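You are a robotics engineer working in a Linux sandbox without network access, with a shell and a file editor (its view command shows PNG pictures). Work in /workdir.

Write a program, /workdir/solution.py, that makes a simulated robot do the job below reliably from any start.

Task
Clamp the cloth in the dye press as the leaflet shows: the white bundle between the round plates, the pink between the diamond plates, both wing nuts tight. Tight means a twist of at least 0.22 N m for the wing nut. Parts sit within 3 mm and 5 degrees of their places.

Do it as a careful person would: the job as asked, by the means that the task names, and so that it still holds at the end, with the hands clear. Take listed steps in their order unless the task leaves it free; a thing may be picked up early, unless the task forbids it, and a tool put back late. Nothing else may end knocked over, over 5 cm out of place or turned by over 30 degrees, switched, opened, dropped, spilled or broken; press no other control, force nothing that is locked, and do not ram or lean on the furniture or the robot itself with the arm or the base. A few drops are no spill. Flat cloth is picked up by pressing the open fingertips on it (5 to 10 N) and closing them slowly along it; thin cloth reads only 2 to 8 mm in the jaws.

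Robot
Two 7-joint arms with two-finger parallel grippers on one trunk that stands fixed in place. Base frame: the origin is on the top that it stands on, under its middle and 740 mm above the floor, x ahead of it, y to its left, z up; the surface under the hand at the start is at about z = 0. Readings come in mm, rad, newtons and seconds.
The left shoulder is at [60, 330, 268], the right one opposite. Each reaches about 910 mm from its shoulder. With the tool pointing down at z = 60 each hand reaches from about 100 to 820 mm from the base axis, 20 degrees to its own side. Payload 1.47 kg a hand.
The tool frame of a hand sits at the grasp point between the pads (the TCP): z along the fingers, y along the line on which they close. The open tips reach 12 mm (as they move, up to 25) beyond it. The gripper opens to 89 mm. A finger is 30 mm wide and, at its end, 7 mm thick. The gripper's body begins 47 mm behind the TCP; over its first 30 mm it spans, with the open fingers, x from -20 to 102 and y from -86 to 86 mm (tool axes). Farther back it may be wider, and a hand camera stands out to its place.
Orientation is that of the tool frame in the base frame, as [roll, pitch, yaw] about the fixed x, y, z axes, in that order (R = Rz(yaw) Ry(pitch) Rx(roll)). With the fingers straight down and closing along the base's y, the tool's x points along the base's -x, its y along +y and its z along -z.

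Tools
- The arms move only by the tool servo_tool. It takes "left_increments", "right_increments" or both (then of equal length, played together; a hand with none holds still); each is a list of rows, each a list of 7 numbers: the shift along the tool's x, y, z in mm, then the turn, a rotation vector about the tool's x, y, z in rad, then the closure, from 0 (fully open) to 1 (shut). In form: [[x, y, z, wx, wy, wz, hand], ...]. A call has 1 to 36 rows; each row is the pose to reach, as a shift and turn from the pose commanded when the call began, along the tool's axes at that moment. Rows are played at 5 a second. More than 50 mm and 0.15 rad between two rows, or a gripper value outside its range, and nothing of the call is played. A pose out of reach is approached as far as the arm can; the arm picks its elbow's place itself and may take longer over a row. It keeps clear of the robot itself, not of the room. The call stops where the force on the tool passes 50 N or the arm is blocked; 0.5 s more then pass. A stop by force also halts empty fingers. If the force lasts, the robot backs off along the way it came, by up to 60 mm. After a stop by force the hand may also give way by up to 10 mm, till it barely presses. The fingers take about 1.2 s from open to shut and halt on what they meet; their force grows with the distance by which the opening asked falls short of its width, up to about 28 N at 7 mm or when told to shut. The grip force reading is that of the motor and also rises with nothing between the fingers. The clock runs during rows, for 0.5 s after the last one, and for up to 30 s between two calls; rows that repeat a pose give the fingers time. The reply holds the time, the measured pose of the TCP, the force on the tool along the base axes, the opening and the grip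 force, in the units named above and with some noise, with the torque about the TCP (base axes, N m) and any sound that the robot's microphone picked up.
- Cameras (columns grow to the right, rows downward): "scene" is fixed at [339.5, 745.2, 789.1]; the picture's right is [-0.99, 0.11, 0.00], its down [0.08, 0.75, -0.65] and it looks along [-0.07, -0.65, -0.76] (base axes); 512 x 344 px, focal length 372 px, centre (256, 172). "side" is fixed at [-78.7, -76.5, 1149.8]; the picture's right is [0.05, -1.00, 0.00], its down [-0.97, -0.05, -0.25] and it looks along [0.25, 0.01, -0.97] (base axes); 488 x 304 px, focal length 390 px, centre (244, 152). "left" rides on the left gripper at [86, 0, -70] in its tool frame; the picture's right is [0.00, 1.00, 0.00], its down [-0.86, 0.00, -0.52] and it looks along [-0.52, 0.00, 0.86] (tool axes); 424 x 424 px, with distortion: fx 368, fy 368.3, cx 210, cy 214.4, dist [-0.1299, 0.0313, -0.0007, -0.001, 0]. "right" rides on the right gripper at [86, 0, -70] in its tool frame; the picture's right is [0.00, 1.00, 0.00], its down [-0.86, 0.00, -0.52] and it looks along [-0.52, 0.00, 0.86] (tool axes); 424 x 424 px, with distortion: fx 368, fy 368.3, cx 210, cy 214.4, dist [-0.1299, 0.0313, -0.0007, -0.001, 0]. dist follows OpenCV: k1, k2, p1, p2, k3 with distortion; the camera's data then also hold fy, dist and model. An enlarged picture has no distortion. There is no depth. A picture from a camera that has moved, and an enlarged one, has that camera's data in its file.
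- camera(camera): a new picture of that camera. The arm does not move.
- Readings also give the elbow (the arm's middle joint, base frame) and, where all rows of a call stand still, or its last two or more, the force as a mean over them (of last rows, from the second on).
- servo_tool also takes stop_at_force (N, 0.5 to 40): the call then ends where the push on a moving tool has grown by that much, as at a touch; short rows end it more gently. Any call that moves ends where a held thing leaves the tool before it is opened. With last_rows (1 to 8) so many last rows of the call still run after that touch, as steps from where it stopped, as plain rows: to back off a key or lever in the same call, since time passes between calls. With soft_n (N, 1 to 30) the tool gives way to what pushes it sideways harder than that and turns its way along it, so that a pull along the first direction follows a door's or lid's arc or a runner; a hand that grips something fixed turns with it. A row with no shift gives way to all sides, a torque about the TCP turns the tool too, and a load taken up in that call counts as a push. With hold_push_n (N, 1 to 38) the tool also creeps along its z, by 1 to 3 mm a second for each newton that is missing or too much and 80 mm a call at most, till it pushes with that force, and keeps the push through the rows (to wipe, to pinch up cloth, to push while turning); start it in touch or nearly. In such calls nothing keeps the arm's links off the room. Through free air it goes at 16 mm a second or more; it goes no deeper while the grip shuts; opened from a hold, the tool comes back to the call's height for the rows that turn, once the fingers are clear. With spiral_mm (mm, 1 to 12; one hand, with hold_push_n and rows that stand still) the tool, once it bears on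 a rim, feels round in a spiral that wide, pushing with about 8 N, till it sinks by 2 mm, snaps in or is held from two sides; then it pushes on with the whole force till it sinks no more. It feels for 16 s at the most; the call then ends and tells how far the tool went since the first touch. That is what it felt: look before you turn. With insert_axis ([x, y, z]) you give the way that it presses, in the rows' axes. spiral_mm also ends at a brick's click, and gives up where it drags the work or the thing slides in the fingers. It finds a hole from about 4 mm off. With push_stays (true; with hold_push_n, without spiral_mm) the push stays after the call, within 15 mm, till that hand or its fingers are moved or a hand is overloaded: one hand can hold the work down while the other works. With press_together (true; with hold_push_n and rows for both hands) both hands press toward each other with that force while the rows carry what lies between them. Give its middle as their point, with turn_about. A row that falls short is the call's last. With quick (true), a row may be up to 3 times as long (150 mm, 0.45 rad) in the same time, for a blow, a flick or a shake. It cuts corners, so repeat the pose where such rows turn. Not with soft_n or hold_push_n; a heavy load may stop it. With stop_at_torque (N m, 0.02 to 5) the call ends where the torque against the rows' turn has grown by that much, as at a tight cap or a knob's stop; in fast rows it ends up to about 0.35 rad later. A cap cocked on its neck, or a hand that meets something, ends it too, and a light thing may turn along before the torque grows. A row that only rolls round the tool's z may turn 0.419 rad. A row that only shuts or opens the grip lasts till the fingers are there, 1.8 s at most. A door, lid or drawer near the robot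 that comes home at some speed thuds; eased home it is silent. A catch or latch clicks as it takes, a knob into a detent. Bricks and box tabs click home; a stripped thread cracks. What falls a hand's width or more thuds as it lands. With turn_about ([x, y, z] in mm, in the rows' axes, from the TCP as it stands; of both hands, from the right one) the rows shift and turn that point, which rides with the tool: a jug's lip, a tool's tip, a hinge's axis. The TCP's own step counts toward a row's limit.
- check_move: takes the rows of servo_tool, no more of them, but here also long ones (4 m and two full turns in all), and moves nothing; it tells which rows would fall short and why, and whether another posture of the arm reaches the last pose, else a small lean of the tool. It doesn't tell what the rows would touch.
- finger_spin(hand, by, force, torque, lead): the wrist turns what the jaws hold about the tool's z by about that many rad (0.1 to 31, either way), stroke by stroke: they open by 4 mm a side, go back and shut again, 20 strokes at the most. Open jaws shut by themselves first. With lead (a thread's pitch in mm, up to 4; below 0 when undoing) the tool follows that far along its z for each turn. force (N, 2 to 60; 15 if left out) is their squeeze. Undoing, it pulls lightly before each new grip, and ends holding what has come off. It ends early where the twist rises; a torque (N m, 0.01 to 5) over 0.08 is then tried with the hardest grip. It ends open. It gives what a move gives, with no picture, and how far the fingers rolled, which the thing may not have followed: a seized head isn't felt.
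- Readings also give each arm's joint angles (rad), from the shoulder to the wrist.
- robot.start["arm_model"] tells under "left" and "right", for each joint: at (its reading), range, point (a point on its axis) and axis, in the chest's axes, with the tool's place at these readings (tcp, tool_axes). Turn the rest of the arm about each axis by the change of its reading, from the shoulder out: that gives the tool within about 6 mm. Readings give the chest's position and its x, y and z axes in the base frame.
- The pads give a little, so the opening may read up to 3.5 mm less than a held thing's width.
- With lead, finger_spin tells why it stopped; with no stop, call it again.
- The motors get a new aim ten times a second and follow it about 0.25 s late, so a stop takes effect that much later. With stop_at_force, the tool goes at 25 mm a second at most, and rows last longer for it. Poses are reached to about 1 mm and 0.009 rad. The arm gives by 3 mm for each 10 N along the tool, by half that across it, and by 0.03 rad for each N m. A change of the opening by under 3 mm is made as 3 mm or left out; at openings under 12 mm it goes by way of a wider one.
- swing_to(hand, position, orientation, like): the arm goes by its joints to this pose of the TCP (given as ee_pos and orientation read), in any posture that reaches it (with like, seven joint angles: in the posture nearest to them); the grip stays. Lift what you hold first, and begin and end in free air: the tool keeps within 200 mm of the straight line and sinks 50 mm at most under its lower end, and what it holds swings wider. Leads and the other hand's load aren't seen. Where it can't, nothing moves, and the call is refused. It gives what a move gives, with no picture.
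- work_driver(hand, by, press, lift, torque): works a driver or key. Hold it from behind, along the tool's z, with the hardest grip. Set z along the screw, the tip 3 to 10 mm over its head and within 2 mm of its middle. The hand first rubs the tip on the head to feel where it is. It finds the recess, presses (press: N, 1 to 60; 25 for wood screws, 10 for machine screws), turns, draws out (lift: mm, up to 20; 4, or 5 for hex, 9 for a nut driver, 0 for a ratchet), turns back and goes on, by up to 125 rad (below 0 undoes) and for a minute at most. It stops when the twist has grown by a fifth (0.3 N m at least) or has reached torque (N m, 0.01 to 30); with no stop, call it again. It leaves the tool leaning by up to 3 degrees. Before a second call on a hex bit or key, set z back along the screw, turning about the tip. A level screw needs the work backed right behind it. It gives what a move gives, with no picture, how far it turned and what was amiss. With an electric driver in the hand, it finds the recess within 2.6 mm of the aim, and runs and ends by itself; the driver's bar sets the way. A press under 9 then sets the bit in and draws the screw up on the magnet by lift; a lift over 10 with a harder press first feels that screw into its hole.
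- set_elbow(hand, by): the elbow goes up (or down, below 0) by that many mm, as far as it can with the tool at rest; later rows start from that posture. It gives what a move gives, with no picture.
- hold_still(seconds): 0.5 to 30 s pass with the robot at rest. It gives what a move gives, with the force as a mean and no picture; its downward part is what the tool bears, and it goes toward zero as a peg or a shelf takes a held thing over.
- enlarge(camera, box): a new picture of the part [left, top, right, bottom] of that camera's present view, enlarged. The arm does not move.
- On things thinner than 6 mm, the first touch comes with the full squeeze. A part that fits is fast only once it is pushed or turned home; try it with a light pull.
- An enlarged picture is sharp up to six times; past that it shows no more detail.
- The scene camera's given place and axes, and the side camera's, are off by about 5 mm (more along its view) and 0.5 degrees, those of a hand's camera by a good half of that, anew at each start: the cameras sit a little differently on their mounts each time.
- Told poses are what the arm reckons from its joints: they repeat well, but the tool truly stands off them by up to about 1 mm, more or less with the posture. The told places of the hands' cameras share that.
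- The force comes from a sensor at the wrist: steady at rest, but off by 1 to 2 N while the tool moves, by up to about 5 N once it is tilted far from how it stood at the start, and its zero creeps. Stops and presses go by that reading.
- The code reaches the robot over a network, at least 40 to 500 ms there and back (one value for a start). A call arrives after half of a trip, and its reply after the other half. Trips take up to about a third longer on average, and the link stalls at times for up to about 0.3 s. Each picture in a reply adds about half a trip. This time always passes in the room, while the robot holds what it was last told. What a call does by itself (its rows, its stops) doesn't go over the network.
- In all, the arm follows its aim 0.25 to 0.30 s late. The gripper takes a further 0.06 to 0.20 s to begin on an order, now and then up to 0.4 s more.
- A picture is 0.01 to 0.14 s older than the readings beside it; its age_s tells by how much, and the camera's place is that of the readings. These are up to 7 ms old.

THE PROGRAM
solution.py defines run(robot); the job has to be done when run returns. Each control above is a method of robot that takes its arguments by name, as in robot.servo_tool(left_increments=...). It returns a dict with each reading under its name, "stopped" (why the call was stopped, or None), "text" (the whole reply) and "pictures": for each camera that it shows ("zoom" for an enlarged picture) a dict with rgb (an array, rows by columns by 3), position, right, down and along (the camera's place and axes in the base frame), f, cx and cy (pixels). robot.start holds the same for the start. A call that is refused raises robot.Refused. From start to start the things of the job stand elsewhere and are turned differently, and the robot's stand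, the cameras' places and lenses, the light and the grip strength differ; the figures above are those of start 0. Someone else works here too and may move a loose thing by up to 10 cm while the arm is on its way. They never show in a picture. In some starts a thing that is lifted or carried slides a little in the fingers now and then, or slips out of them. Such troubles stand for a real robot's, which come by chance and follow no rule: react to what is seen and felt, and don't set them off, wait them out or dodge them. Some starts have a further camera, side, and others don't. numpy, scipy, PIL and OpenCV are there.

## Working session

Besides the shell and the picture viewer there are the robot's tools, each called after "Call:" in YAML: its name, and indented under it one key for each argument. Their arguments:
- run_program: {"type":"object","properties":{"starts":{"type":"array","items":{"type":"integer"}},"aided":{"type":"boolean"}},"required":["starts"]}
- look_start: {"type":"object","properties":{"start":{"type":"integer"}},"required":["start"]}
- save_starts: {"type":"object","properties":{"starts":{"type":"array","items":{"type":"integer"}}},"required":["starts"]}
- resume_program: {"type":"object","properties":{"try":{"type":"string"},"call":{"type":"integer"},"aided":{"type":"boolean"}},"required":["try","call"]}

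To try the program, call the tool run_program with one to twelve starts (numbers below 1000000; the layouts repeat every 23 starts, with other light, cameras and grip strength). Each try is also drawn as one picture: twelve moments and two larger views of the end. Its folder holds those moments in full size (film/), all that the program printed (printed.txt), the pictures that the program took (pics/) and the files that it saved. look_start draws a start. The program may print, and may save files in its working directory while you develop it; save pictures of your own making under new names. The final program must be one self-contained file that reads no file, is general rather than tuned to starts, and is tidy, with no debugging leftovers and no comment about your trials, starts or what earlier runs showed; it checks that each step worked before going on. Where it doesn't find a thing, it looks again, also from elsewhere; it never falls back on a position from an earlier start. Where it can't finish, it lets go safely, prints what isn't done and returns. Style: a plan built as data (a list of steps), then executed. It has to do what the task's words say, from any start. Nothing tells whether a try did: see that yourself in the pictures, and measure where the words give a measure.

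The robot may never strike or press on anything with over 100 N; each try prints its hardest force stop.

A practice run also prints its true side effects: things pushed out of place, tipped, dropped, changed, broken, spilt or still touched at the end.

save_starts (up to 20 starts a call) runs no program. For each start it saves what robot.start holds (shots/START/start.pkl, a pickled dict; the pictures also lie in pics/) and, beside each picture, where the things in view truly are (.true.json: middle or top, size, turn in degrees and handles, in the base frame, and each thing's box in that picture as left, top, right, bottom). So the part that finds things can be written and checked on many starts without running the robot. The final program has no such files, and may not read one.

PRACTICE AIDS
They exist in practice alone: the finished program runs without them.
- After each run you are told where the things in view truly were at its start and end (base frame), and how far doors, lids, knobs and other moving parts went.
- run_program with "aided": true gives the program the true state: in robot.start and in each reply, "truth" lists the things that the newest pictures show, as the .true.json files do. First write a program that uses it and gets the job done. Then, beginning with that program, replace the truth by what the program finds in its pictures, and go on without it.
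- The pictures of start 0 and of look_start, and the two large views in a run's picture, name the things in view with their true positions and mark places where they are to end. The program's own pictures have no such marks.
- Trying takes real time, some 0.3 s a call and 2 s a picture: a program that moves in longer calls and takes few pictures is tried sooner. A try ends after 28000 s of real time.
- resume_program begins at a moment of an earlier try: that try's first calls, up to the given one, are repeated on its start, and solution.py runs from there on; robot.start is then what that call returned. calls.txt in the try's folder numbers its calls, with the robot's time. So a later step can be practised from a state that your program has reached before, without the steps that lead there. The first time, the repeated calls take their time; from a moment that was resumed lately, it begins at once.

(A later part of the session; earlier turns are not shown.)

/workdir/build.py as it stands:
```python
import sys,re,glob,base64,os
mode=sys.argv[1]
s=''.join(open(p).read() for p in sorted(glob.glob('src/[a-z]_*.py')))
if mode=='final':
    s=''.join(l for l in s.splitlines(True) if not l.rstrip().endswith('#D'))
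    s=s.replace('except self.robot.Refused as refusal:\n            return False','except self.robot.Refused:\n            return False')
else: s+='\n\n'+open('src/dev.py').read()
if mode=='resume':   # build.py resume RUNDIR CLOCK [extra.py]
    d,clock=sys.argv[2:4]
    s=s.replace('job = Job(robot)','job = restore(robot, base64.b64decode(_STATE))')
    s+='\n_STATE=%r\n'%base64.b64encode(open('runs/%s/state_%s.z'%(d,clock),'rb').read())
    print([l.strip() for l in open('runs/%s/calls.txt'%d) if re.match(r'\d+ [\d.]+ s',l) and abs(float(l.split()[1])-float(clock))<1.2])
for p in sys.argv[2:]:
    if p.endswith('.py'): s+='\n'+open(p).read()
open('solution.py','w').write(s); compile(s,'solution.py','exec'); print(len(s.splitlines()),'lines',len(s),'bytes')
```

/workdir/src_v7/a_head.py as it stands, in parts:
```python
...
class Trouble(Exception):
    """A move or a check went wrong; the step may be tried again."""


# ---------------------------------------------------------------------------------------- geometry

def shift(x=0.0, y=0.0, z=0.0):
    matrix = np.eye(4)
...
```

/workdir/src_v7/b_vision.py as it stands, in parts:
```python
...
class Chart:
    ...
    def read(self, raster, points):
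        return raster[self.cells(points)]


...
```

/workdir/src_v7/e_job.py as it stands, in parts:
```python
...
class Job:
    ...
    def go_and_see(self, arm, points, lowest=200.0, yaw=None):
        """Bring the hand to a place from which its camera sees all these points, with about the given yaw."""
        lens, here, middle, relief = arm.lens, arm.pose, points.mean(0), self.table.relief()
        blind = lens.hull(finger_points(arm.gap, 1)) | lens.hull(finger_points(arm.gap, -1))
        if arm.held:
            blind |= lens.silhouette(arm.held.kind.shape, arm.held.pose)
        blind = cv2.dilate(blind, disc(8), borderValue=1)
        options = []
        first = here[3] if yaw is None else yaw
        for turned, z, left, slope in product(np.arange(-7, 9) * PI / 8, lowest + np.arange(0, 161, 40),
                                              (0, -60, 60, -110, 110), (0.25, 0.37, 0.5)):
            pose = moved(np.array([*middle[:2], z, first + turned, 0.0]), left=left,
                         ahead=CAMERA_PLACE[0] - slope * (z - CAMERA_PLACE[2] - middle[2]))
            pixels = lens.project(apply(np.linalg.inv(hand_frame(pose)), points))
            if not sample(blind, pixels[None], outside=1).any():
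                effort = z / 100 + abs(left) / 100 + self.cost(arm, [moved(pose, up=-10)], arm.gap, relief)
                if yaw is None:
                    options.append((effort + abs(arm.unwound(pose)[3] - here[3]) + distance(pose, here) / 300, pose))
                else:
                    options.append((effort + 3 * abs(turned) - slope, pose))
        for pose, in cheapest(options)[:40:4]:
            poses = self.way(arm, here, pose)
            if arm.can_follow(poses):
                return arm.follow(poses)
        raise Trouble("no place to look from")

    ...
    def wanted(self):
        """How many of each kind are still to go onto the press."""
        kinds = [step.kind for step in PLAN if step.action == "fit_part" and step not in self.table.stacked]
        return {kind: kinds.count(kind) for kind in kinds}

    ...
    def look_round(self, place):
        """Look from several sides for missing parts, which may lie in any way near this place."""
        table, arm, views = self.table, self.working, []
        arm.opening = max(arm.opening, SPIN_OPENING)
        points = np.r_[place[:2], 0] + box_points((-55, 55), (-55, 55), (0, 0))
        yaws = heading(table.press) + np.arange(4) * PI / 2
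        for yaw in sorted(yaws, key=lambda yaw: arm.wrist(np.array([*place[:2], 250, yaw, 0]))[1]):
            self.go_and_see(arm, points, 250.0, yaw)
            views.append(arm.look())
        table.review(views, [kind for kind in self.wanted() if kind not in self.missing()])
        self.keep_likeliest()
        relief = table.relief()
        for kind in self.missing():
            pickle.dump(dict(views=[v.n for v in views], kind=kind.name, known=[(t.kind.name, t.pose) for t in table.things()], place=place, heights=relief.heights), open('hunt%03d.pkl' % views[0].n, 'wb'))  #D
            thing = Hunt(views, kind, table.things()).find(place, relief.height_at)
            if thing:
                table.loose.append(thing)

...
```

```bash
cd /workdir && awk '/STEP first washer/,/STEP put on the first/' runs/045_start128/log.txt | grep -v -E "^(calib|stud|  play|VIEW)" | grep -v "every row is in reach" | cut -c1-170 | grep -v "would meet the other arm; short"; ls runs/045_start128/state*
```

```text
STEP first washer 0 642.7 66 10:41:25
PICK right washer [ 51. 130.   4.] Grip(yaw=np.float64(5.890486225480862), tilt=0.0, ahead=0.0, by=1, rise=0.0, tip_back=0.0)
seen washer [83.5 81.4  4. ] 25.5 True 0.95
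seen washer [ 51.7 129.8   4. ] 25.9 True 0.97
recognise washer [ 51.7  129.81   0.  ] [ 0.05 -0.01  0.  ] 32.0 0.81 0.92
gripped 24.1 23.7 21.1 [0.6 0.5 0.2]
INHAND washer [-0.77  0.01 26.21] change [0.   0.01 0.41] [-0.    -0.    -0.006] 0.77 [0.73 1.  ]
LOWER first washer left -0.81 entry -23.81
PRESS right 172.78 35.72 99.61 135.81
WASHER 0.49 0.06 0.48
STEP second washer 0 682.2 68 10:42:09
check right [ 32.83 132.04 168.     2.36   0.8 ] right hand would fall short: row 20, 21, 22, 23, 24, 25, 26, 27, 28, 29 (row 20: the arm would meet the robot's body; sho
DRAG right washer [86.44 79.68 40.63  2.62  0.45] [-74.  43.   0.   0.   0.] -2.2
UNTWIST right [-0.853 -0.176  2.587  2.037 -0.264  1.255  2.368]
UNTWISTED [ 0.003 -0.679  0.     2.19   0.     1.63   0.   ] None
check right [-110.91  178.47  250.      4.88    0.  ] right hand would fall short: row 4, 5, 6, 7, 8, 9, 10, 11, 12, 13, 14, 15 (row 4: the arm would meet the other arm; 
check right [-114.25  198.19  290.      4.88    0.  ] right hand would fall short: row 4, 5, 6, 7, 8, 9, 10, 11, 12, 13, 14, 15 (row 4: the arm would meet the other arm; 
check right [-117.59  217.91  330.      4.88    0.  ] right hand would fall short: row 3, 4, 5, 6, 7, 8, 9, 10, 11, 12, 13, 14, 15 (row 3: the arm would meet the other ar
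check right [-66.01 131.96 290.     5.27   0.  ] right hand would fall short: row 5, 6, 7, 8, 9, 10, 11, 12, 13, 14, 15, 16, 17, 18 (row 5: the arm would meet the other a
check right [-133.24  145.02  290.      5.27    0.  ] right hand would fall short: row 4, 5, 6, 7, 8, 9, 10, 11, 12, 13, 14, 15, 16, 17, 18 (row 4: the arm would meet the
check right [ -7.32 151.32 250.     5.27   0.  ] right hand would fall short: row 5, 6, 7, 8, 9, 10, 11, 12, 13, 14, 15, 16, 17, 18 (row 5: the arm would meet the other a
check right [-143.87  161.96  330.      5.27    0.  ] right hand would fall short: row 4, 5, 6, 7, 8, 9, 10, 11, 12, 13, 14, 15, 16, 17, 18 (row 4: the arm would meet the
check right [  2.46 135.73 330.     5.27   0.  ] right hand would fall short: row 6, 7, 8, 9, 10, 11, 12, 13, 14, 15, 16, 17, 18 (row 6: the arm would meet the other arm;
TROUBLE no place to look from
STEP second washer 1 732.6 70 10:43:00
PRESS right 172.68 36.0 99.78 136.02
WASHER 0.38 0.43 0.73
check right [-111.92  150.13  290.      4.88    0.  ] right hand would fall short: row 4, 5, 6, 7, 8, 9, 10, 11, 12, 13, 14, 15 (row 4: the arm would meet the other arm; 
check right [-123.27  215.96  330.      4.88    0.  ] right hand would fall short: row 3, 4, 5, 6, 7, 8, 9, 10, 11, 12, 13, 14, 15 (row 3: the arm would meet the other ar
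check right [-96.43 169.73 290.     5.28   0.  ] right hand would fall short: row 4, 5, 6, 7, 8, 9, 10, 11, 12, 13, 14, 15, 16, 17, 18 (row 4: the arm would meet the othe
check right [-12.8  149.69 250.     5.28   0.  ] right hand would fall short: row 5, 6, 7, 8, 9, 10, 11, 12, 13, 14, 15, 16, 17, 18 (row 5: the arm would meet the other a
seen wing nut [319.7  99.7  10. ] 152.1 True 0.81
  hunt washer [ 31.9 108.    4. ] [ 0.  0. 20.] 0.84 True
  hunt washer [ 32.  108.2   4. ] [ 0.  0. 14.] 0.84 True
  hunt washer [ 32.2 107.9   4. ] [ 0.  0. 30.] 0.84 True
  hunt washer [ 31.9 108.    4. ] [ 0.  0. 20.] 0.84 True
STEP second washer 0 762.2 74 10:43:25
check right [161.13 103.01 168.     4.49  -0.  ] right hand would fall short: row 10, 11, 12, 13, 14, 15, 16, 17, 18, 19, 20, 21, 22 (row 10: the arm would meet the other
check right [161.13 103.01 168.     4.1   -0.  ] right hand would fall short: row 10, 11, 12, 13, 14, 15, 16, 17, 18, 19, 20, 21, 22, 23, 24, 25 (row 10: the arm would me
check right [161.13 103.01 168.     3.7   -0.  ] right hand would fall short: row 11, 12, 13, 14, 15, 16, 17, 18, 19, 20, 21, 22, 23, 24, 25, 26, 27, 28 (row 11: the arm 
check right [161.13 103.02 168.     3.31  -0.  ] right hand would fall short: row 6, 7, 8, 9, 10, 11, 12, 13, 14, 15, 16, 17, 18 (row 6: the arm would meet the other arm;
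PICK right washer [ 32. 108.   4.] Grip(yaw=np.float64(3.5342917352885173), tilt=0.0, ahead=0.0, by=1, rise=0.0, tip_back=0.0)
seen washer [ 32.1 108.4   4. ] 29.5 True 0.82
recognise washer [ 32.14 108.34   0.  ] [ 0.03 -0.02  0.  ] 48.9 0.79 0.83
gripped 23.1 23.7 21.3 [ 0.7  0.4 -0.1]
INHAND washer [-0.09  0.05 26.4 ] change [0.01 0.06 0.3 ] [ 0.    -0.    -0.398] 1.0 [0.99 1.  ]
LOWER second washer left -0.8 entry -23.8
PRESS right 172.73 35.65 99.68 135.65
WASHER 0.67 0.03 0.3
STEP put on the first wing nut 0 809.6 75 10:44:14
runs/045_start128/state_0.0.z
runs/045_start128/state_1172.3.z
runs/045_start128/state_1266.2.z
runs/045_start128/state_1304.5.z
runs/045_start128/state_195.3.z
runs/045_start128/state_264.6.z
runs/045_start128/state_267.2.z
runs/045_start128/state_403.2.z
runs/045_start128/state_441.0.z
runs/045_start128/state_443.6.z
runs/045_start128/state_534.6.z
runs/045_start128/state_537.2.z
runs/045_start128/state_601.4.z
runs/045_start128/state_64.5.z
runs/045_start128/state_640.1.z
runs/045_start128/state_642.7.z
runs/045_start128/state_682.2.z
runs/045_start128/state_732.6.z
runs/045_start128/state_762.2.z
runs/045_start128/state_809.6.z
runs/045_start128/state_848.6.z
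runs/045_start128/state_887.7.z
runs/045_start128/state_96.4.z
runs/045_start128/state_994.8.z
```

```bash
cd /workdir && cat > tmp/e1.py <<'E'
def sub(f,a,b):
    s=open(f).read()
    if b in s: return print('already',f)
    assert s.count(a)==1,(f,a,s.count(a)); open(f,'w').write(s.replace(a,b))
sub('src/a_head.py','''    """A move or a check went wrong; the step may be tried again."""
''','''    """A move or a check went wrong; the step may be tried again."""


class NoViewpoint(Trouble):
    """The arm gets to no place from which its camera has the view that is wanted."""
''')
sub('src/e_job.py','''raise Trouble("no place to look from")''','''raise NoViewpoint("no place to look from")''')
sub('src/e_job.py','''            self.go_and_see(arm, points, 250.0, yaw)
            views''','''            with suppress(NoViewpoint):
                self.go_and_see(arm, points, 250.0, yaw)
            views''')
E
python3 tmp/e1.py; python3 build.py dev; cat runs/0[34]*/log.txt | grep ^WASHER | awk '{r=$3/($4>0.1?$4:0.1); t=r<0.35?0.35:(r>0.8?0.8:r); m=$2+0.05-t; if (m<0.17 && m>-0.25) print $0, m}' | sort -k5 -n
```

```text
2322 lines 119555 bytes
WASHER 0.38 0.43 0.73 -0.159041
WASHER 0.39 0.05 0.84 0.09
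WASHER 0.43 0.09 0.8 0.13
WASHER 0.46 0.14 0.75 0.16
```

Call:
run_program:
  starts: [133,134,135,136,137,138,139,140,141,142]

```text
start 133: the program ran to its end; ended at 1375 s after 887 calls; force stops 0; side effects: none; picture: runs/046_start133/film.png
truly, at the start (base frame, mm): dye press base middle [94.0, -163.0, 59.0], turned 74.0 degrees; round plate middle [172.0, 45.0, 5.0], turned -80.0 degrees; white cloth bundle middle [236.0, 228.0, 9.0], turned -68.0 degrees; round plate middle [346.0, 126.0, 5.0], turned -102.0 degrees; diamond plate middle [214.0, -320.0, 5.0], turned -84.0 degrees; pink cloth bundle middle [280.0, -508.0, 9.0], turned -51.0 degrees; diamond plate middle [312.0, -353.0, 5.0], turned -90.0 degrees; clamp bar middle [430.0, 18.0, 6.0], turned 86.0 degrees; thick washer middle [339.0, -120.0, 4.0], turned 48.0 degrees; thick washer middle [304.0, -183.0, 4.0], turned 167.0 degrees; wing nut middle [225.0, -180.0, 8.0], turned 128.0 degrees; wing nut middle [283.0, -64.0, 10.0], turned 40.0 degrees; sealed dye tub middle [515.0, -480.0, 42.0], turned -74.0 degrees; leaflet middle [578.0, -184.0, 133.0], turned -90.0 degrees; sealed dye tub middle [355.0, -650.0, 42.0], turned -83.0 degrees; sealed dye tub middle [605.0, -650.0, 42.0], turned -65.0 degrees
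truly, at the end (base frame, mm): dye press base middle [105.0, -125.0, 59.0], turned 73.0 degrees; round plate middle [106.0, -126.0, 16.0], turned -107.0 degrees; white cloth bundle middle [106.0, -125.0, 29.0], turned -107.0 degrees; round plate middle [106.0, -125.0, 42.0], turned -107.0 degrees; diamond plate middle [105.0, -124.0, 78.0], turned -106.0 degrees; pink cloth bundle middle [105.0, -125.0, 65.0], turned 74.0 degrees; diamond plate middle [105.0, -125.0, 51.0], turned 74.0 degrees; clamp bar middle [105.0, -124.0, 89.0], turned 73.0 degrees; thick washer middle [85.0, -189.0, 99.0], turned 116.0 degrees; thick washer middle [124.0, -59.0, 99.0], turned -141.0 degrees; wing nut middle [125.0, -60.0, 113.0], turned 22.0 degrees; wing nut middle [86.0, -190.0, 113.0], turned 119.0 degrees; wound wool ball middle [335.0, 870.0, 32.0], turned 60.0 degrees; sealed dye tub middle [355.0, 450.0, 42.0], turned -110.0 degrees
first round plate: the round plate slipped out of the fingers
tighten the first wing nut: tight at 0.56 N m
tighten the second wing nut: tight at 0.57 N m

start 134: the program ran to its end; ended at 1249 s after 711 calls; force stops 0; side effects: none; picture: runs/046_start134/film.png
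truly, at the start (base frame, mm): dye press base middle [234.0, -192.0, 59.0], turned -88.0 degrees; round plate middle [178.0, 13.0, 5.0], turned -85.0 degrees; white cloth bundle middle [241.0, 200.0, 9.0], turned -119.0 degrees; round plate middle [255.0, 24.0, 5.0], turned -92.0 degrees; diamond plate middle [176.0, -439.0, 5.0], turned -77.0 degrees; pink cloth bundle middle [128.0, -588.0, 9.0], turned -91.0 degrees; diamond plate middle [289.0, -421.0, 5.0], turned -108.0 degrees; clamp bar middle [89.0, -179.0, 6.0], turned 108.0 degrees; thick washer middle [350.0, -263.0, 4.0], turned 157.0 degrees; thick washer middle [318.0, -45.0, 4.0], turned 85.0 degrees; wing nut middle [356.0, -132.0, 10.0], turned 16.0 degrees; wing nut middle [335.0, -313.0, 10.0], turned 5.0 degrees; leaflet middle [527.0, -288.0, 133.0], turned -88.0 degrees; sealed dye tub middle [515.0, -580.0, 42.0], turned -74.0 degrees
truly, at the end (base frame, mm): dye press base middle [231.0, -193.0, 59.0], turned -90.0 degrees; round plate middle [231.0, -194.0, 42.0], turned -90.0 degrees; white cloth bundle middle [231.0, -193.0, 29.0], turned -90.0 degrees; round plate middle [231.0, -194.0, 16.0], turned -90.0 degrees; diamond plate middle [230.0, -194.0, 78.0], turned 89.0 degrees; pink cloth bundle middle [230.0, -194.0, 65.0], turned 90.0 degrees; diamond plate middle [231.0, -193.0, 51.0], turned 90.0 degrees; clamp bar middle [230.0, -194.0, 89.0], turned -90.0 degrees; thick washer middle [229.0, -261.0, 99.0], turned -164.0 degrees; thick washer middle [231.0, -125.0, 99.0], turned 80.0 degrees; wing nut middle [230.0, -261.0, 113.0], turned -42.0 degrees; wing nut middle [231.0, -125.0, 113.0], turned 6.0 degrees; sealed dye tub middle [355.0, -750.0, 42.0], turned -83.0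 degrees; sealed dye tub middle [515.0, -580.0, 42.0], turned -74.0 degrees
tighten the first wing nut: tight at 0.41 N m
tighten the second wing nut: tight at 0.50 N m

start 135: the program ran to its end; ended at 1114 s after 716 calls; force stops 0; side effects: none; picture: runs/046_start135/film.png
truly, at the start (base frame, mm): dye press base middle [189.0, 87.0, 59.0], turned -99.0 degrees; round plate middle [204.0, 304.0, 5.0], turned -80.0 degrees; white cloth bundle middle [305.0, 476.0, 9.0], turned 80.0 degrees; round plate middle [337.0, 296.0, 5.0], turned -98.0 degrees; diamond plate middle [89.0, -117.0, 5.0], turned -99.0 degrees; pink cloth bundle middle [344.0, -207.0, 9.0], turned -120.0 degrees; diamond plate middle [245.0, -127.0, 5.0], turned -85.0 degrees; clamp bar middle [374.0, 85.0, 6.0], turned -84.0 degrees; thick washer middle [388.0, -52.0, 4.0], turned -27.0 degrees; thick washer middle [446.0, 153.0, 4.0], turned -99.0 degrees; wing nut middle [298.0, 168.0, 10.0], turned -30.0 degrees; wing nut middle [315.0, -39.0, 10.0], turned -1.0 degrees; leaflet middle [587.0, 122.0, 133.0], turned -94.0 degrees; sealed dye tub middle [515.0, 480.0, 42.0], turned -101.0 degrees; sealed dye tub middle [355.0, 650.0, 42.0], turned -110.0 degrees; sealed dye tub middle [515.0, -280.0, 42.0], turned -74.0 degrees
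truly, at the end (base frame, mm): dye press base middle [188.0, 88.0, 59.0], turned -99.0 degrees; round plate middle [189.0, 88.0, 42.0], turned 81.0 degrees; white cloth bundle middle [188.0, 88.0, 29.0], turned -98.0 degrees; round plate middle [189.0, 88.0, 16.0], turned 81.0 degrees; diamond plate middle [188.0, 88.0, 78.0], turned 81.0 degrees; pink cloth bundle middle [188.0, 89.0, 65.0], turned -99.0 degrees; diamond plate middle [189.0, 89.0, 51.0], turned -99.0 degrees; clamp bar middle [188.0, 88.0, 89.0], turned -99.0 degrees; thick washer middle [177.0, 21.0, 99.0], turned -43.0 degrees; thick washer middle [198.0, 155.0, 99.0], turned -120.0 degrees; wing nut middle [178.0, 21.0, 113.0], turned -76.0 degrees; wing nut middle [199.0, 155.0, 113.0], turned -115.0 degrees; sealed dye tub middle [355.0, 650.0, 42.0], turned -110.0 degrees
tighten the first wing nut: tight at 0.51 N m
tighten the second wing nut: tight at 0.53 N m

start 136: the program ran to its end; ended at 1223 s after 795 calls; force stops 0; side effects: none; picture: runs/046_start136/film.png
truly, at the start (base frame, mm): dye press base middle [196.0, -84.0, 59.0], turned -100.0 degrees; round plate middle [154.0, 126.0, 5.0], turned -106.0 degrees; white cloth bundle middle [224.0, 297.0, 9.0], turned -55.0 degrees; round plate middle [283.0, 132.0, 5.0], turned -90.0 degrees; diamond plate middle [169.0, -330.0, 5.0], turned -77.0 degrees; pink cloth bundle middle [196.0, -478.0, 9.0], turned -89.0 degrees; diamond plate middle [300.0, -328.0, 5.0], turned -94.0 degrees; clamp bar middle [416.0, -221.0, 6.0], turned 90.0 degrees; thick washer middle [381.0, 68.0, 4.0], turned -73.0 degrees; thick washer middle [307.0, -164.0, 4.0], turned -78.0 degrees; wing nut middle [336.0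, 7.0, 8.0], turned 23.0 degrees; wing nut middle [318.0, -57.0, 10.0], turned -25.0 degrees; leaflet middle [562.0, -109.0, 133.0], turned -95.0 degrees; sealed dye tub middle [515.0, -480.0, 42.0], turned -74.0 degrees; sealed dye tub middle [355.0, -650.0, 42.0], turned -83.0 degrees; sealed dye tub middle [515.0, 280.0, 42.0], turned -101.0 degrees
truly, at the end (base frame, mm): dye press base middle [195.0, -84.0, 59.0], turned -100.0 degrees; round plate middle [195.0, -85.0, 42.0], turned -100.0 degrees; white cloth bundle middle [195.0, -83.0, 29.0], turned 80.0 degrees; round plate middle [195.0, -84.0, 16.0], turned -101.0 degrees; diamond plate middle [195.0, -84.0, 78.0], turned 80.0 degrees; pink cloth bundle middle [194.0, -85.0, 65.0], turned 80.0 degrees; diamond plate middle [196.0, -84.0, 51.0], turned -100.0 degrees; clamp bar middle [195.0, -84.0, 89.0], turned 79.0 degrees; thick washer middle [207.0, -17.0, 99.0], turned -105.0 degrees; thick washer middle [182.0, -151.0, 99.0], turned -85.0 degrees; wing nut middle [207.0, -18.0, 113.0], turned 158.0 degrees; wing nut middle [183.0, -151.0, 113.0], turned -42.0 degrees; sealed dye tub middle [355.0, -650.0, 42.0], turned -83.0 degrees
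tighten the first wing nut: tight at 0.44 N m
tighten the second wing nut: tight at 0.50 N m

start 137: the program ran to its end; ended at 1215 s after 837 calls; force stops 0; side effects: none; picture: runs/046_start137/film.png
truly, at the start (base frame, mm): dye press base middle [404.0, 180.0, 59.0], turned 97.0 degrees; round plate middle [106.0, 129.0, 5.0], turned -56.0 degrees; white cloth bundle middle [284.0, 301.0, 9.0], turned 81.0 degrees; round plate middle [242.0, 142.0, 5.0], turned -106.0 degrees; diamond plate middle [199.0, -298.0, 5.0], turned -82.0 degrees; pink cloth bundle middle [291.0, -511.0, 9.0], turned 29.0 degrees; diamond plate middle [302.0, -331.0, 5.0], turned -105.0 degrees; clamp bar middle [435.0, -113.0, 6.0], turned -75.0 degrees; thick washer middle [139.0, -60.0, 4.0], turned 82.0 degrees; thick washer middle [279.0, -207.0, 4.0], turned 154.0 degrees; wing nut middle [231.0, -111.0, 8.0], turned -159.0 degrees; wing nut middle [316.0, -62.0, 8.0], turned -51.0 degrees; sealed dye tub middle [515.0, 280.0, 42.0], turned -101.0 degrees; leaflet middle [596.0, 8.0, 133.0], turned -92.0 degrees; sealed dye tub middle [355.0, 450.0, 42.0], turned -110.0 degrees
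truly, at the end (base frame, mm): dye press base middle [403.0, 179.0, 59.0], turned 96.0 degrees; round plate middle [404.0, 180.0, 42.0], turned 96.0 degrees; white cloth bundle middle [403.0, 180.0, 29.0], turned 97.0 degrees; round plate middle [404.0, 179.0, 16.0], turned -84.0 degrees; diamond plate middle [403.0, 179.0, 78.0], turned -84.0 degrees; pink cloth bundle middle [403.0, 179.0, 65.0], turned 96.0 degrees; diamond plate middle [404.0, 180.0, 51.0], turned -84.0 degrees; clamp bar middle [403.0, 179.0, 89.0], turned -84.0 degrees; thick washer middle [410.0, 111.0, 99.0], turned 55.0 degrees; thick washer middle [395.0, 247.0, 99.0], turned -179.0 degrees; wing nut middle [411.0, 112.0, 113.0], turned -148.0 degrees; wing nut middle [395.0, 247.0, 113.0], turned -76.0 degrees; sealed dye tub middle [355.0, -650.0, 42.0], turned -83.0 degrees; sealed dye tub middle [355.0, 450.0, 42.0], turned -110.0 degrees
put on the first wing nut: the wing nut slipped out of the fingers
tighten the first wing nut: tight at 0.40 N m
tighten the second wing nut: tight at 0.64 N m

start 138: the program ran to its end; ended at 1292 s after 866 calls; force stops 0; side effects: none; picture: runs/046_start138/film.png
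truly, at the start (base frame, mm): dye press base middle [158.0, -34.0, 59.0], turned -1.0 degrees; round plate middle [160.0, 230.0, 5.0], turned -86.0 degrees; white cloth bundle middle [367.0, 402.0, 9.0], turned 84.0 degrees; round plate middle [325.0, 234.0, 5.0], turned -106.0 degrees; diamond plate middle [183.0, -239.0, 5.0], turned -118.0 degrees; pink cloth bundle middle [241.0, -487.0, 9.0], turned 155.0 degrees; diamond plate middle [318.0, -196.0, 5.0], turned -84.0 degrees; clamp bar middle [414.0, -95.0, 6.0], turned 95.0 degrees; thick washer middle [387.0, -259.0, 4.0], turned -83.0 degrees; thick washer middle [130.0, -115.0, 4.0], turned 117.0 degrees; wing nut middle [345.0, 73.0, 10.0], turned 13.0 degrees; wing nut middle [233.0, 87.0, 8.0], turned 45.0 degrees; leaflet middle [595.0, 24.0, 133.0], turned -89.0 degrees; sealed dye tub middle [515.0, -380.0, 42.0], turned -74.0 degrees; sealed dye tub middle [515.0, 380.0, 42.0], turned -101.0 degrees; sealed dye tub middle [355.0, -550.0, 42.0], turned -83.0 degrees
truly, at the end (base frame, mm): dye press base middle [181.0, -34.0, 59.0], turned -3.0 degrees; round plate middle [181.0, -35.0, 42.0], turned -3.0 degrees; white cloth bundle middle [180.0, -34.0, 29.0], turned -4.0 degrees; round plate middle [181.0, -35.0, 16.0], turned 177.0 degrees; diamond plate middle [181.0, -34.0, 78.0], turned 176.0 degrees; pink cloth bundle middle [181.0, -34.0, 65.0], turned 176.0 degrees; diamond plate middle [181.0, -35.0, 51.0], turned -3.0 degrees; clamp bar middle [181.0, -34.0, 89.0], turned -3.0 degrees; thick washer middle [113.0, -30.0, 99.0], turned -33.0 degrees; thick washer middle [249.0, -37.0, 99.0], turned 114.0 degrees; wing nut middle [113.0, -30.0, 113.0], turned -123.0 degrees; wing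 nut middle [249.0, -38.0, 113.0], turned 57.0 degrees; sealed dye tub middle [355.0, -550.0, 42.0], turned -83.0 degrees; sealed dye tub middle [355.0, 550.0, 42.0], turned -110.0 degrees
second round plate: the round plate slipped out of the fingers
second round plate: the round plate slipped out of the fingers
clamp bar: the clamp bar slipped out of the fingers
put on the second wing nut: the wing nut slipped out of the fingers
tighten the first wing nut: tight at 0.49 N m
tighten the second wing nut: tight at 0.51 N m

start 139: the program ran to its end; ended at 1090 s after 798 calls; force stops 0; side effects: none; picture: runs/046_start139/film.png
truly, at the start (base frame, mm): dye press base middle [219.0, 7.0, 59.0], turned -96.0 degrees; round plate middle [111.0, 118.0, 5.0], turned -93.0 degrees; white cloth bundle middle [346.0, 341.0, 9.0], turned -129.0 degrees; round plate middle [218.0, 233.0, 5.0], turned -86.0 degrees; diamond plate middle [188.0, -251.0, 5.0], turned -63.0 degrees; pink cloth bundle middle [162.0, -420.0, 9.0], turned 30.0 degrees; diamond plate middle [344.0, -219.0, 5.0], turned -88.0 degrees; clamp bar middle [383.0, 40.0, 6.0], turned -80.0 degrees; thick washer middle [436.0, -117.0, 4.0], turned -41.0 degrees; thick washer middle [118.0, -45.0, 4.0], turned -116.0 degrees; wing nut middle [308.0, 134.0, 10.0], turned 22.0 degrees; wing nut middle [330.0, -92.0, 8.0], turned 62.0 degrees; leaflet middle [601.0, 65.0, 133.0], turned -94.0 degrees; sealed dye tub middle [515.0, 380.0, 42.0], turned -101.0 degrees; sealed dye tub middle [515.0, -380.0, 42.0], turned -74.0 degrees
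truly, at the end (base frame, mm): dye press base middle [219.0, 7.0, 59.0], turned -96.0 degrees; round plate middle [220.0, 6.0, 42.0], turned -96.0 degrees; white cloth bundle middle [219.0, 6.0, 29.0], turned 84.0 degrees; round plate middle [219.0, 7.0, 16.0], turned -96.0 degrees; diamond plate middle [219.0, 7.0, 78.0], turned 84.0 degrees; pink cloth bundle middle [219.0, 7.0, 65.0], turned -96.0 degrees; diamond plate middle [220.0, 7.0, 51.0], turned -96.0 degrees; clamp bar middle [218.0, 7.0, 89.0], turned -96.0 degrees; thick washer middle [211.0, -60.0, 99.0], turned 6.0 degrees; thick washer middle [226.0, 75.0, 99.0], turned -166.0 degrees; wing nut middle [212.0, -61.0, 113.0], turned 62.0 degrees; wing nut middle [226.0, 74.0, 113.0], turned 157.0 degrees; sealed dye tub middle [355.0, 550.0, 42.0], turned -110.0 degrees; sealed dye tub middle [355.0, -550.0, 42.0], turned -83.0 degrees; wound wool ball middle [335.0, 970.0, 32.0], turned 60.0 degrees
tighten the first wing nut: tight at 0.69 N m
tighten the second wing nut: tight at 0.53 N m

start 140: the program ran to its end; ended at 1167 s after 828 calls; force stops 0; side effects: none; picture: runs/046_start140/film.png
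truly, at the start (base frame, mm): dye press base middle [209.0, 91.0, 59.0], turned -82.0 degrees; round plate middle [183.0, 355.0, 5.0], turned -76.0 degrees; white cloth bundle middle [368.0, 468.0, 9.0], turned -15.0 degrees; round plate middle [420.0, 269.0, 5.0], turned 105.0 degrees; diamond plate middle [131.0, -121.0, 5.0], turned -65.0 degrees; pink cloth bundle middle [325.0, -336.0, 9.0], turned -146.0 degrees; diamond plate middle [282.0, -157.0, 5.0], turned -70.0 degrees; clamp bar middle [421.0, -88.0, 6.0], turned -77.0 degrees; thick washer middle [74.0, 110.0, 4.0], turned -70.0 degrees; thick washer middle [438.0, 104.0, 4.0], turned -66.0 degrees; wing nut middle [349.0, 102.0, 8.0], turned -2.0 degrees; wing nut middle [313.0, 19.0, 8.0], turned -70.0 degrees; leaflet middle [598.0, 116.0, 133.0], turned -87.0 degrees; sealed dye tub middle [515.0, -280.0, 42.0], turned -74.0 degrees; sealed dye tub middle [515.0, 480.0, 42.0], turned -101.0 degrees
truly, at the end (base frame, mm): dye press base middle [210.0, 90.0, 59.0], turned -83.0 degrees; round plate middle [210.0, 90.0, 43.0], turned -82.0 degrees; white cloth bundle middle [210.0, 91.0, 29.0], turned -83.0 degrees; round plate middle [210.0, 90.0, 16.0], turned 98.0 degrees; diamond plate middle [209.0, 90.0, 78.0], turned -83.0 degrees; pink cloth bundle middle [209.0, 90.0, 65.0], turned -82.0 degrees; diamond plate middle [210.0, 90.0, 52.0], turned -82.0 degrees; clamp bar middle [209.0, 90.0, 89.0], turned -82.0 degrees; thick washer middle [200.0, 158.0, 98.0], turned -48.0 degrees; thick washer middle [217.0, 23.0, 99.0], turned -108.0 degrees; wing nut middle [218.0, 23.0, 113.0], turned -147.0 degrees; wing nut middle [201.0, 158.0, 112.0], turned -133.0 degrees; sealed dye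 tub middle [355.0, 650.0, 42.0], turned -110.0 degrees; sealed dye tub middle [355.0, -450.0, 42.0], turned -83.0 degrees
tighten the first wing nut: tight at 0.34 N m
tighten the second wing nut: tight at 0.59 N m

start 141: the program ran to its end; ended at 1423 s after 838 calls; force stops 0; side effects: none; picture: runs/046_start141/film.png
truly, at the start (base frame, mm): dye press base middle [216.0, 1.0, 59.0], turned -98.0 degrees; round plate middle [222.0, 221.0, 5.0], turned -89.0 degrees; white cloth bundle middle [380.0, 350.0, 9.0], turned 179.0 degrees; round plate middle [295.0, 215.0, 5.0], turned -90.0 degrees; diamond plate middle [164.0, -208.0, 5.0], turned -100.0 degrees; pink cloth bundle middle [386.0, -432.0, 9.0], turned 90.0 degrees; diamond plate middle [393.0, -135.0, 5.0], turned -90.0 degrees; clamp bar middle [419.0, 207.0, 6.0], turned -100.0 degrees; thick washer middle [123.0, 249.0, 4.0], turned 106.0 degrees; thick washer middle [431.0, 88.0, 4.0], turned -28.0 degrees; wing nut middle [347.0, 99.0, 8.0], turned -21.0 degrees; wing nut middle [337.0, -19.0, 10.0], turned 26.0 degrees; leaflet middle [597.0, -5.0, 133.0], turned -94.0 degrees; sealed dye tub middle [515.0, -380.0, 42.0], turned -74.0 degrees; sealed dye tub middle [515.0, 380.0, 42.0], turned -101.0 degrees
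truly, at the end (base frame, mm): dye press base middle [216.0, 1.0, 59.0], turned -98.0 degrees; round plate middle [216.0, 1.0, 42.0], turned -98.0 degrees; white cloth bundle middle [216.0, 1.0, 29.0], turned 82.0 degrees; round plate middle [217.0, 2.0, 16.0], turned -98.0 degrees; diamond plate middle [216.0, 0.0, 78.0], turned 82.0 degrees; pink cloth bundle middle [216.0, 2.0, 65.0], turned -98.0 degrees; diamond plate middle [217.0, 2.0, 51.0], turned -98.0 degrees; clamp bar middle [216.0, 1.0, 89.0], turned -98.0 degrees; thick washer middle [225.0, 68.0, 99.0], turned 17.0 degrees; thick washer middle [206.0, -66.0, 99.0], turned -20.0 degrees; wing nut middle [225.0, 68.0, 113.0], turned -4.0 degrees; wing nut middle [207.0, -66.0, 113.0], turned -84.0 degrees; sealed dye tub middle [355.0, -550.0, 42.0], turned -83.0 degrees; sealed dye tub middle [355.0, 550.0, 42.0], turned -110.0 degrees
tighten the first wing nut: tight at 0.56 N m
tighten the second wing nut: tight at 0.76 N m

start 142: the program ran to its end; ended at 1123 s after 800 calls; force stops 0; side effects: none; picture: runs/046_start142/film.png
truly, at the start (base frame, mm): dye press base middle [173.0, -23.0, 59.0], turned -146.0 degrees; round plate middle [204.0, 212.0, 5.0], turned -89.0 degrees; white cloth bundle middle [294.0, 321.0, 9.0], turned 178.0 degrees; round plate middle [354.0, 189.0, 5.0], turned -70.0 degrees; diamond plate middle [202.0, -237.0, 5.0], turned -104.0 degrees; pink cloth bundle middle [242.0, -395.0, 9.0], turned 134.0 degrees; diamond plate middle [307.0, -234.0, 5.0], turned -100.0 degrees; clamp bar middle [369.0, 6.0, 6.0], turned -92.0 degrees; thick washer middle [350.0, -119.0, 4.0], turned 74.0 degrees; thick washer middle [85.0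, 130.0, 4.0], turned -155.0 degrees; wing nut middle [310.0, 14.0, 8.0], turned 158.0 degrees; wing nut middle [310.0, -72.0, 10.0], turned 3.0 degrees; sealed dye tub middle [515.0, 380.0, 42.0], turned -101.0 degrees; leaflet middle [566.0, 51.0, 133.0], turned -104.0 degrees; sealed dye tub middle [515.0, -380.0, 42.0], turned -74.0 degrees; sealed dye tub middle [355.0, 550.0, 42.0], turned -110.0 degrees
truly, at the end (base frame, mm): dye press base middle [172.0, -22.0, 59.0], turned -146.0 degrees; round plate middle [172.0, -22.0, 42.0], turned -147.0 degrees; white cloth bundle middle [172.0, -22.0, 29.0], turned 34.0 degrees; round plate middle [172.0, -23.0, 16.0], turned -146.0 degrees; diamond plate middle [172.0, -22.0, 78.0], turned 34.0 degrees; pink cloth bundle middle [172.0, -22.0, 65.0], turned -146.0 degrees; diamond plate middle [171.0, -21.0, 51.0], turned -146.0 degrees; clamp bar middle [171.0, -21.0, 89.0], turned -146.0 degrees; thick washer middle [115.0, -58.0, 99.0], turned 117.0 degrees; thick washer middle [229.0, 17.0, 99.0], turned -116.0 degrees; wing nut middle [229.0, 16.0, 113.0], turned 79.0 degrees; wing nut middle [115.0, -59.0, 113.0], turned 54.0 degrees; sealed dye tub middle [355.0, -550.0, 42.0], turned -83.0 degrees
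put on the second wing nut: the wing nut slipped out of the fingers
tighten the first wing nut: tight at 0.41 N m
tighten the second wing nut: tight at 0.42 N m
```

```bash
cd /workdir; python3 build.py final && python3 tmp/lint.py; cp solution.py tmp/final_v7.py; rm -rf src_v7; cp -r src src_v7; awk '/STEP run the first/,0' runs/046_start140/log.txt | grep -E "^(STEP|TORQUE)" | awk '/STEP/{print "\n" $0; next}{printf "%s/%s/%s ", $2,$3,$4}' | cut -c1-1500; grep -i -h -E "crack|sound" runs/04[56]*/log.txt | sed 's/.*E [0-9.]* //' | cut -c1-100 | sort | uniq -c | sort -rn | head
```

```text
2241 lines 112498 bytes
unused local park step
unused local cost self
unused local survey step
unused local prepare_press step
unused local return_press step
unused local recognise self
unused local withdraw self
unused local let_go self
unused local tip_over self
unused local lower self
unused local sits_well self
unused local turn_nut self
[640, 774] 126

STEP run the first wing nut down 0 761.8 59 11:37:33
109.63/2.62/-0.01 109.0/2.62/-0.03 108.38/2.62/0.02 107.75/2.62/0.03 107.13/2.62/0.02 106.5/2.62/0.03 105.88/2.62/0.03 105.25/2.62/0.03 104.63/2.62/0.03 104.0/2.62/-0.04 103.38/2.62/0.04 
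STEP run the second wing nut down 0 870.4 60 11:40:31
109.9/0.79/0.03 109.28/0.79/0.04 108.65/0.79/0.02 108.03/0.79/0.05 107.4/0.79/0.05 106.78/0.79/0.04 106.15/0.79/0.03 105.53/0.79/-0.01 104.9/0.79/0.04 104.28/0.79/0.04 103.65/0.79/0.04 103.03/0.79/0.04 103.02/3.9/0.03 103.01/3.83/0.03 102.96/3.6/0.03 102.83/2.93/0.03 102.69/2.23/0.02 102.55/1.53/0.04 102.5/0.83/0.01 102.5/0.79/0.04 102.5/3.9/0.04 102.5/3.83/0.04 102.5/3.6/0.04 102.5/2.93/0.02 102.5/2.23/0.03 102.5/1.53/0.0 102.5/0.83/0.04 102.5/0.79/0.03 102.5/3.9/0.05 102.5/3.83/0.07 102.5/3.6/0.28 
STEP tighten the first wing nut 0 1061.0 61 11:46:51
103.37/2.92/0.05 103.36/2.85/0.03 103.31/2.62/0.02 103.18/1.95/0.05 103.05/1.28/0.28 103.04/1.25/0.16 103.03/1.18/0.23 103.01/1.1/0.23 102.99/1.02/0.24 102.98/0.95/0.26 102.97/0.91/0.27 102.96/0.87/0.27 102.95/0.82/0.28 102.95/0.78/0.27 102.94/0.74/0.28 102.93/0.7/0.31 102.92/0.68/0.28 102.92/0.64/0.31 102.91/0.61/0.28 102.9/0.57/0.27 102.9/0.53/0.34 102.89/3.64/0.28 102.88/3.6/0.27 102.87/3.56/0.29 102.87/3.52/0.28 102.86/3.48/0.29 102.85/3.45/0.31 102.85/3.42/0.34 102.84/3.41/0.32 102.84/3.38/0.31 102.83/3.35/0.33 102.83/3.33/0.32 
STEP tighten the second wing nut 0 1126.8 63 11:50:37
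102.5/0.79/0.08 102.5/3.9/0.05 102.5/3.83/0.04 102.5/3.6/0.16 102.5/3.6/0.28 102.5/3.58/0.59 
STEP leave the press where it stood 0 1162.8 64 11:51:43

STEP move the hands clear 0 1162.8 64 11:51:43
```

```bash
cd /workdir; grep -h -E "tight at" runs/0[0-2]*/printed.txt | sed 's/:.*//' | sort | uniq -c; for f in runs/0[34]*/printed.txt; do grep -H -E "tight at 0\.3" $f; done | cut -d/ -f2,3 | sed 's/printed.txt:tighten the//'
```

```text
036_start99/ first wing nut: tight at 0.38 N m
038_start119/ first wing nut: tight at 0.38 N m
039_start123/ first wing nut: tight at 0.32 N m
039_start129/ first wing nut: tight at 0.39 N m
045_start110/ first wing nut: tight at 0.39 N m
046_start140/ first wing nut: tight at 0.34 N m
```

```bash
cd /workdir && cat runs/0[34]*/log.txt | grep "  play" | sed 's/.* E [0-9.]* //; s/{[^}]*}//; s/[-0-9.]\+/N/g' | cut -c1-90 | sort | uniq -c | sort -rn | head -20; grep -h -i -o -E ".{30}(thud|crack|click).{30}" runs/*/log.txt runs/*/printed.txt 2>/dev/null | sed 's/[-0-9.]\+/N/g' | sort | uniq -c | sort -rn | head -5; grep -n "log('  play'" src/c_arm.py | cut -c170-
```

```text
  14052   
    324  stopped in row N (right hand): the force on the tool changed by as much as was asked; the
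    233  stopped in row N (left hand): the force on the tool changed by as much as was asked; the 
     72  stopped in row N (left hand): the torque grew by the amount asked; the commanded pose is 
     37  stopped in row N (right hand): the torque grew by the amount asked; the commanded pose is
     15   [('dye pres', [N, N, N], N), ('wing nut', [N, N, N], N), ('wing nut', [N, N, N], N)]
     13  stopped in row N (left hand): the held thing left the tool; the commanded pose is now the
     11  stopped in row N (right hand): the held thing left the tool; the commanded pose is now th
     10   play r N N [ N N  N    N   N  ] err [N  N  N] F [N N N] M [N  N  N] gap N q [N N N N]   
      9   play r N N [N  N N   N  N  ] err [ N N  N] F [N  N N] M [N N  N] gap N q [N N N N]   
      9   play r N N [N  N N   N  N  ] err [ N N  N] F [N  N  N] M [N N  N] gap N q [ N N   N  N] 
      8  stopped in row N (left hand): it sank and bears again, or is held from two sides; the com
      8   play r N N [N N N   N  N  ] err [ N N  N] F [N N  N] M [N N  N] gap N q [ N  N  N N]   
      7   play r N N [N  N N   N  N  ] err [N  N  N] F [N N  N] M [ N N  N] gap N q [ N  N  N N]  
      7   play l N N [N N N   N  N  ] err [N N  N] F [N N  N] M [N N  N] gap N q [ N N   N N]   
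      6  stopped in row N (right hand): it sank and bears again, or is held from two sides; the co
      6   play r N N [N N N   N  N  ] err [N N N] F [N N N] M [N N  N] gap N q [N N  N N]   
      6   play r N N [N  N N   N  N  ] err [N  N  N] F [N  N N] M [N N  N] gap N q [N N  N N]   
      6   play r N N [N   N N   N  N  ] err [N  N  N] F [N N  N] M [ N N  N] gap N q [N N N N]   
      6   play r N N [ N N  N    N    N  ] err [N N  N] F [N N N] M [N  N  N] gap N q [N N  N N]  
      1 manded pose is now the heard: thud | stops so far: N, the hardes
.reading('ft_force'), 'M', self.reading('moment'), 'gap', self.gap, 'q', np.round(self.reading('joint angles')[[2, 4, 5, 6]], 1), 'E', self.reading('elbow')[2], options or '', (self.reply['stopped'] or '')[:90], extra(self.reply))  #D
```

```bash
cd /workdir && md5sum solution.py tmp/final_v7.py && grep -c -E "log\(|#D|pickle|imwrite|open\(" solution.py
```

```text
8a04aaf8061a76d6cc5f5f30983ef386  solution.py
8a04aaf8061a76d6cc5f5f30983ef386  tmp/final_v7.py
2
```

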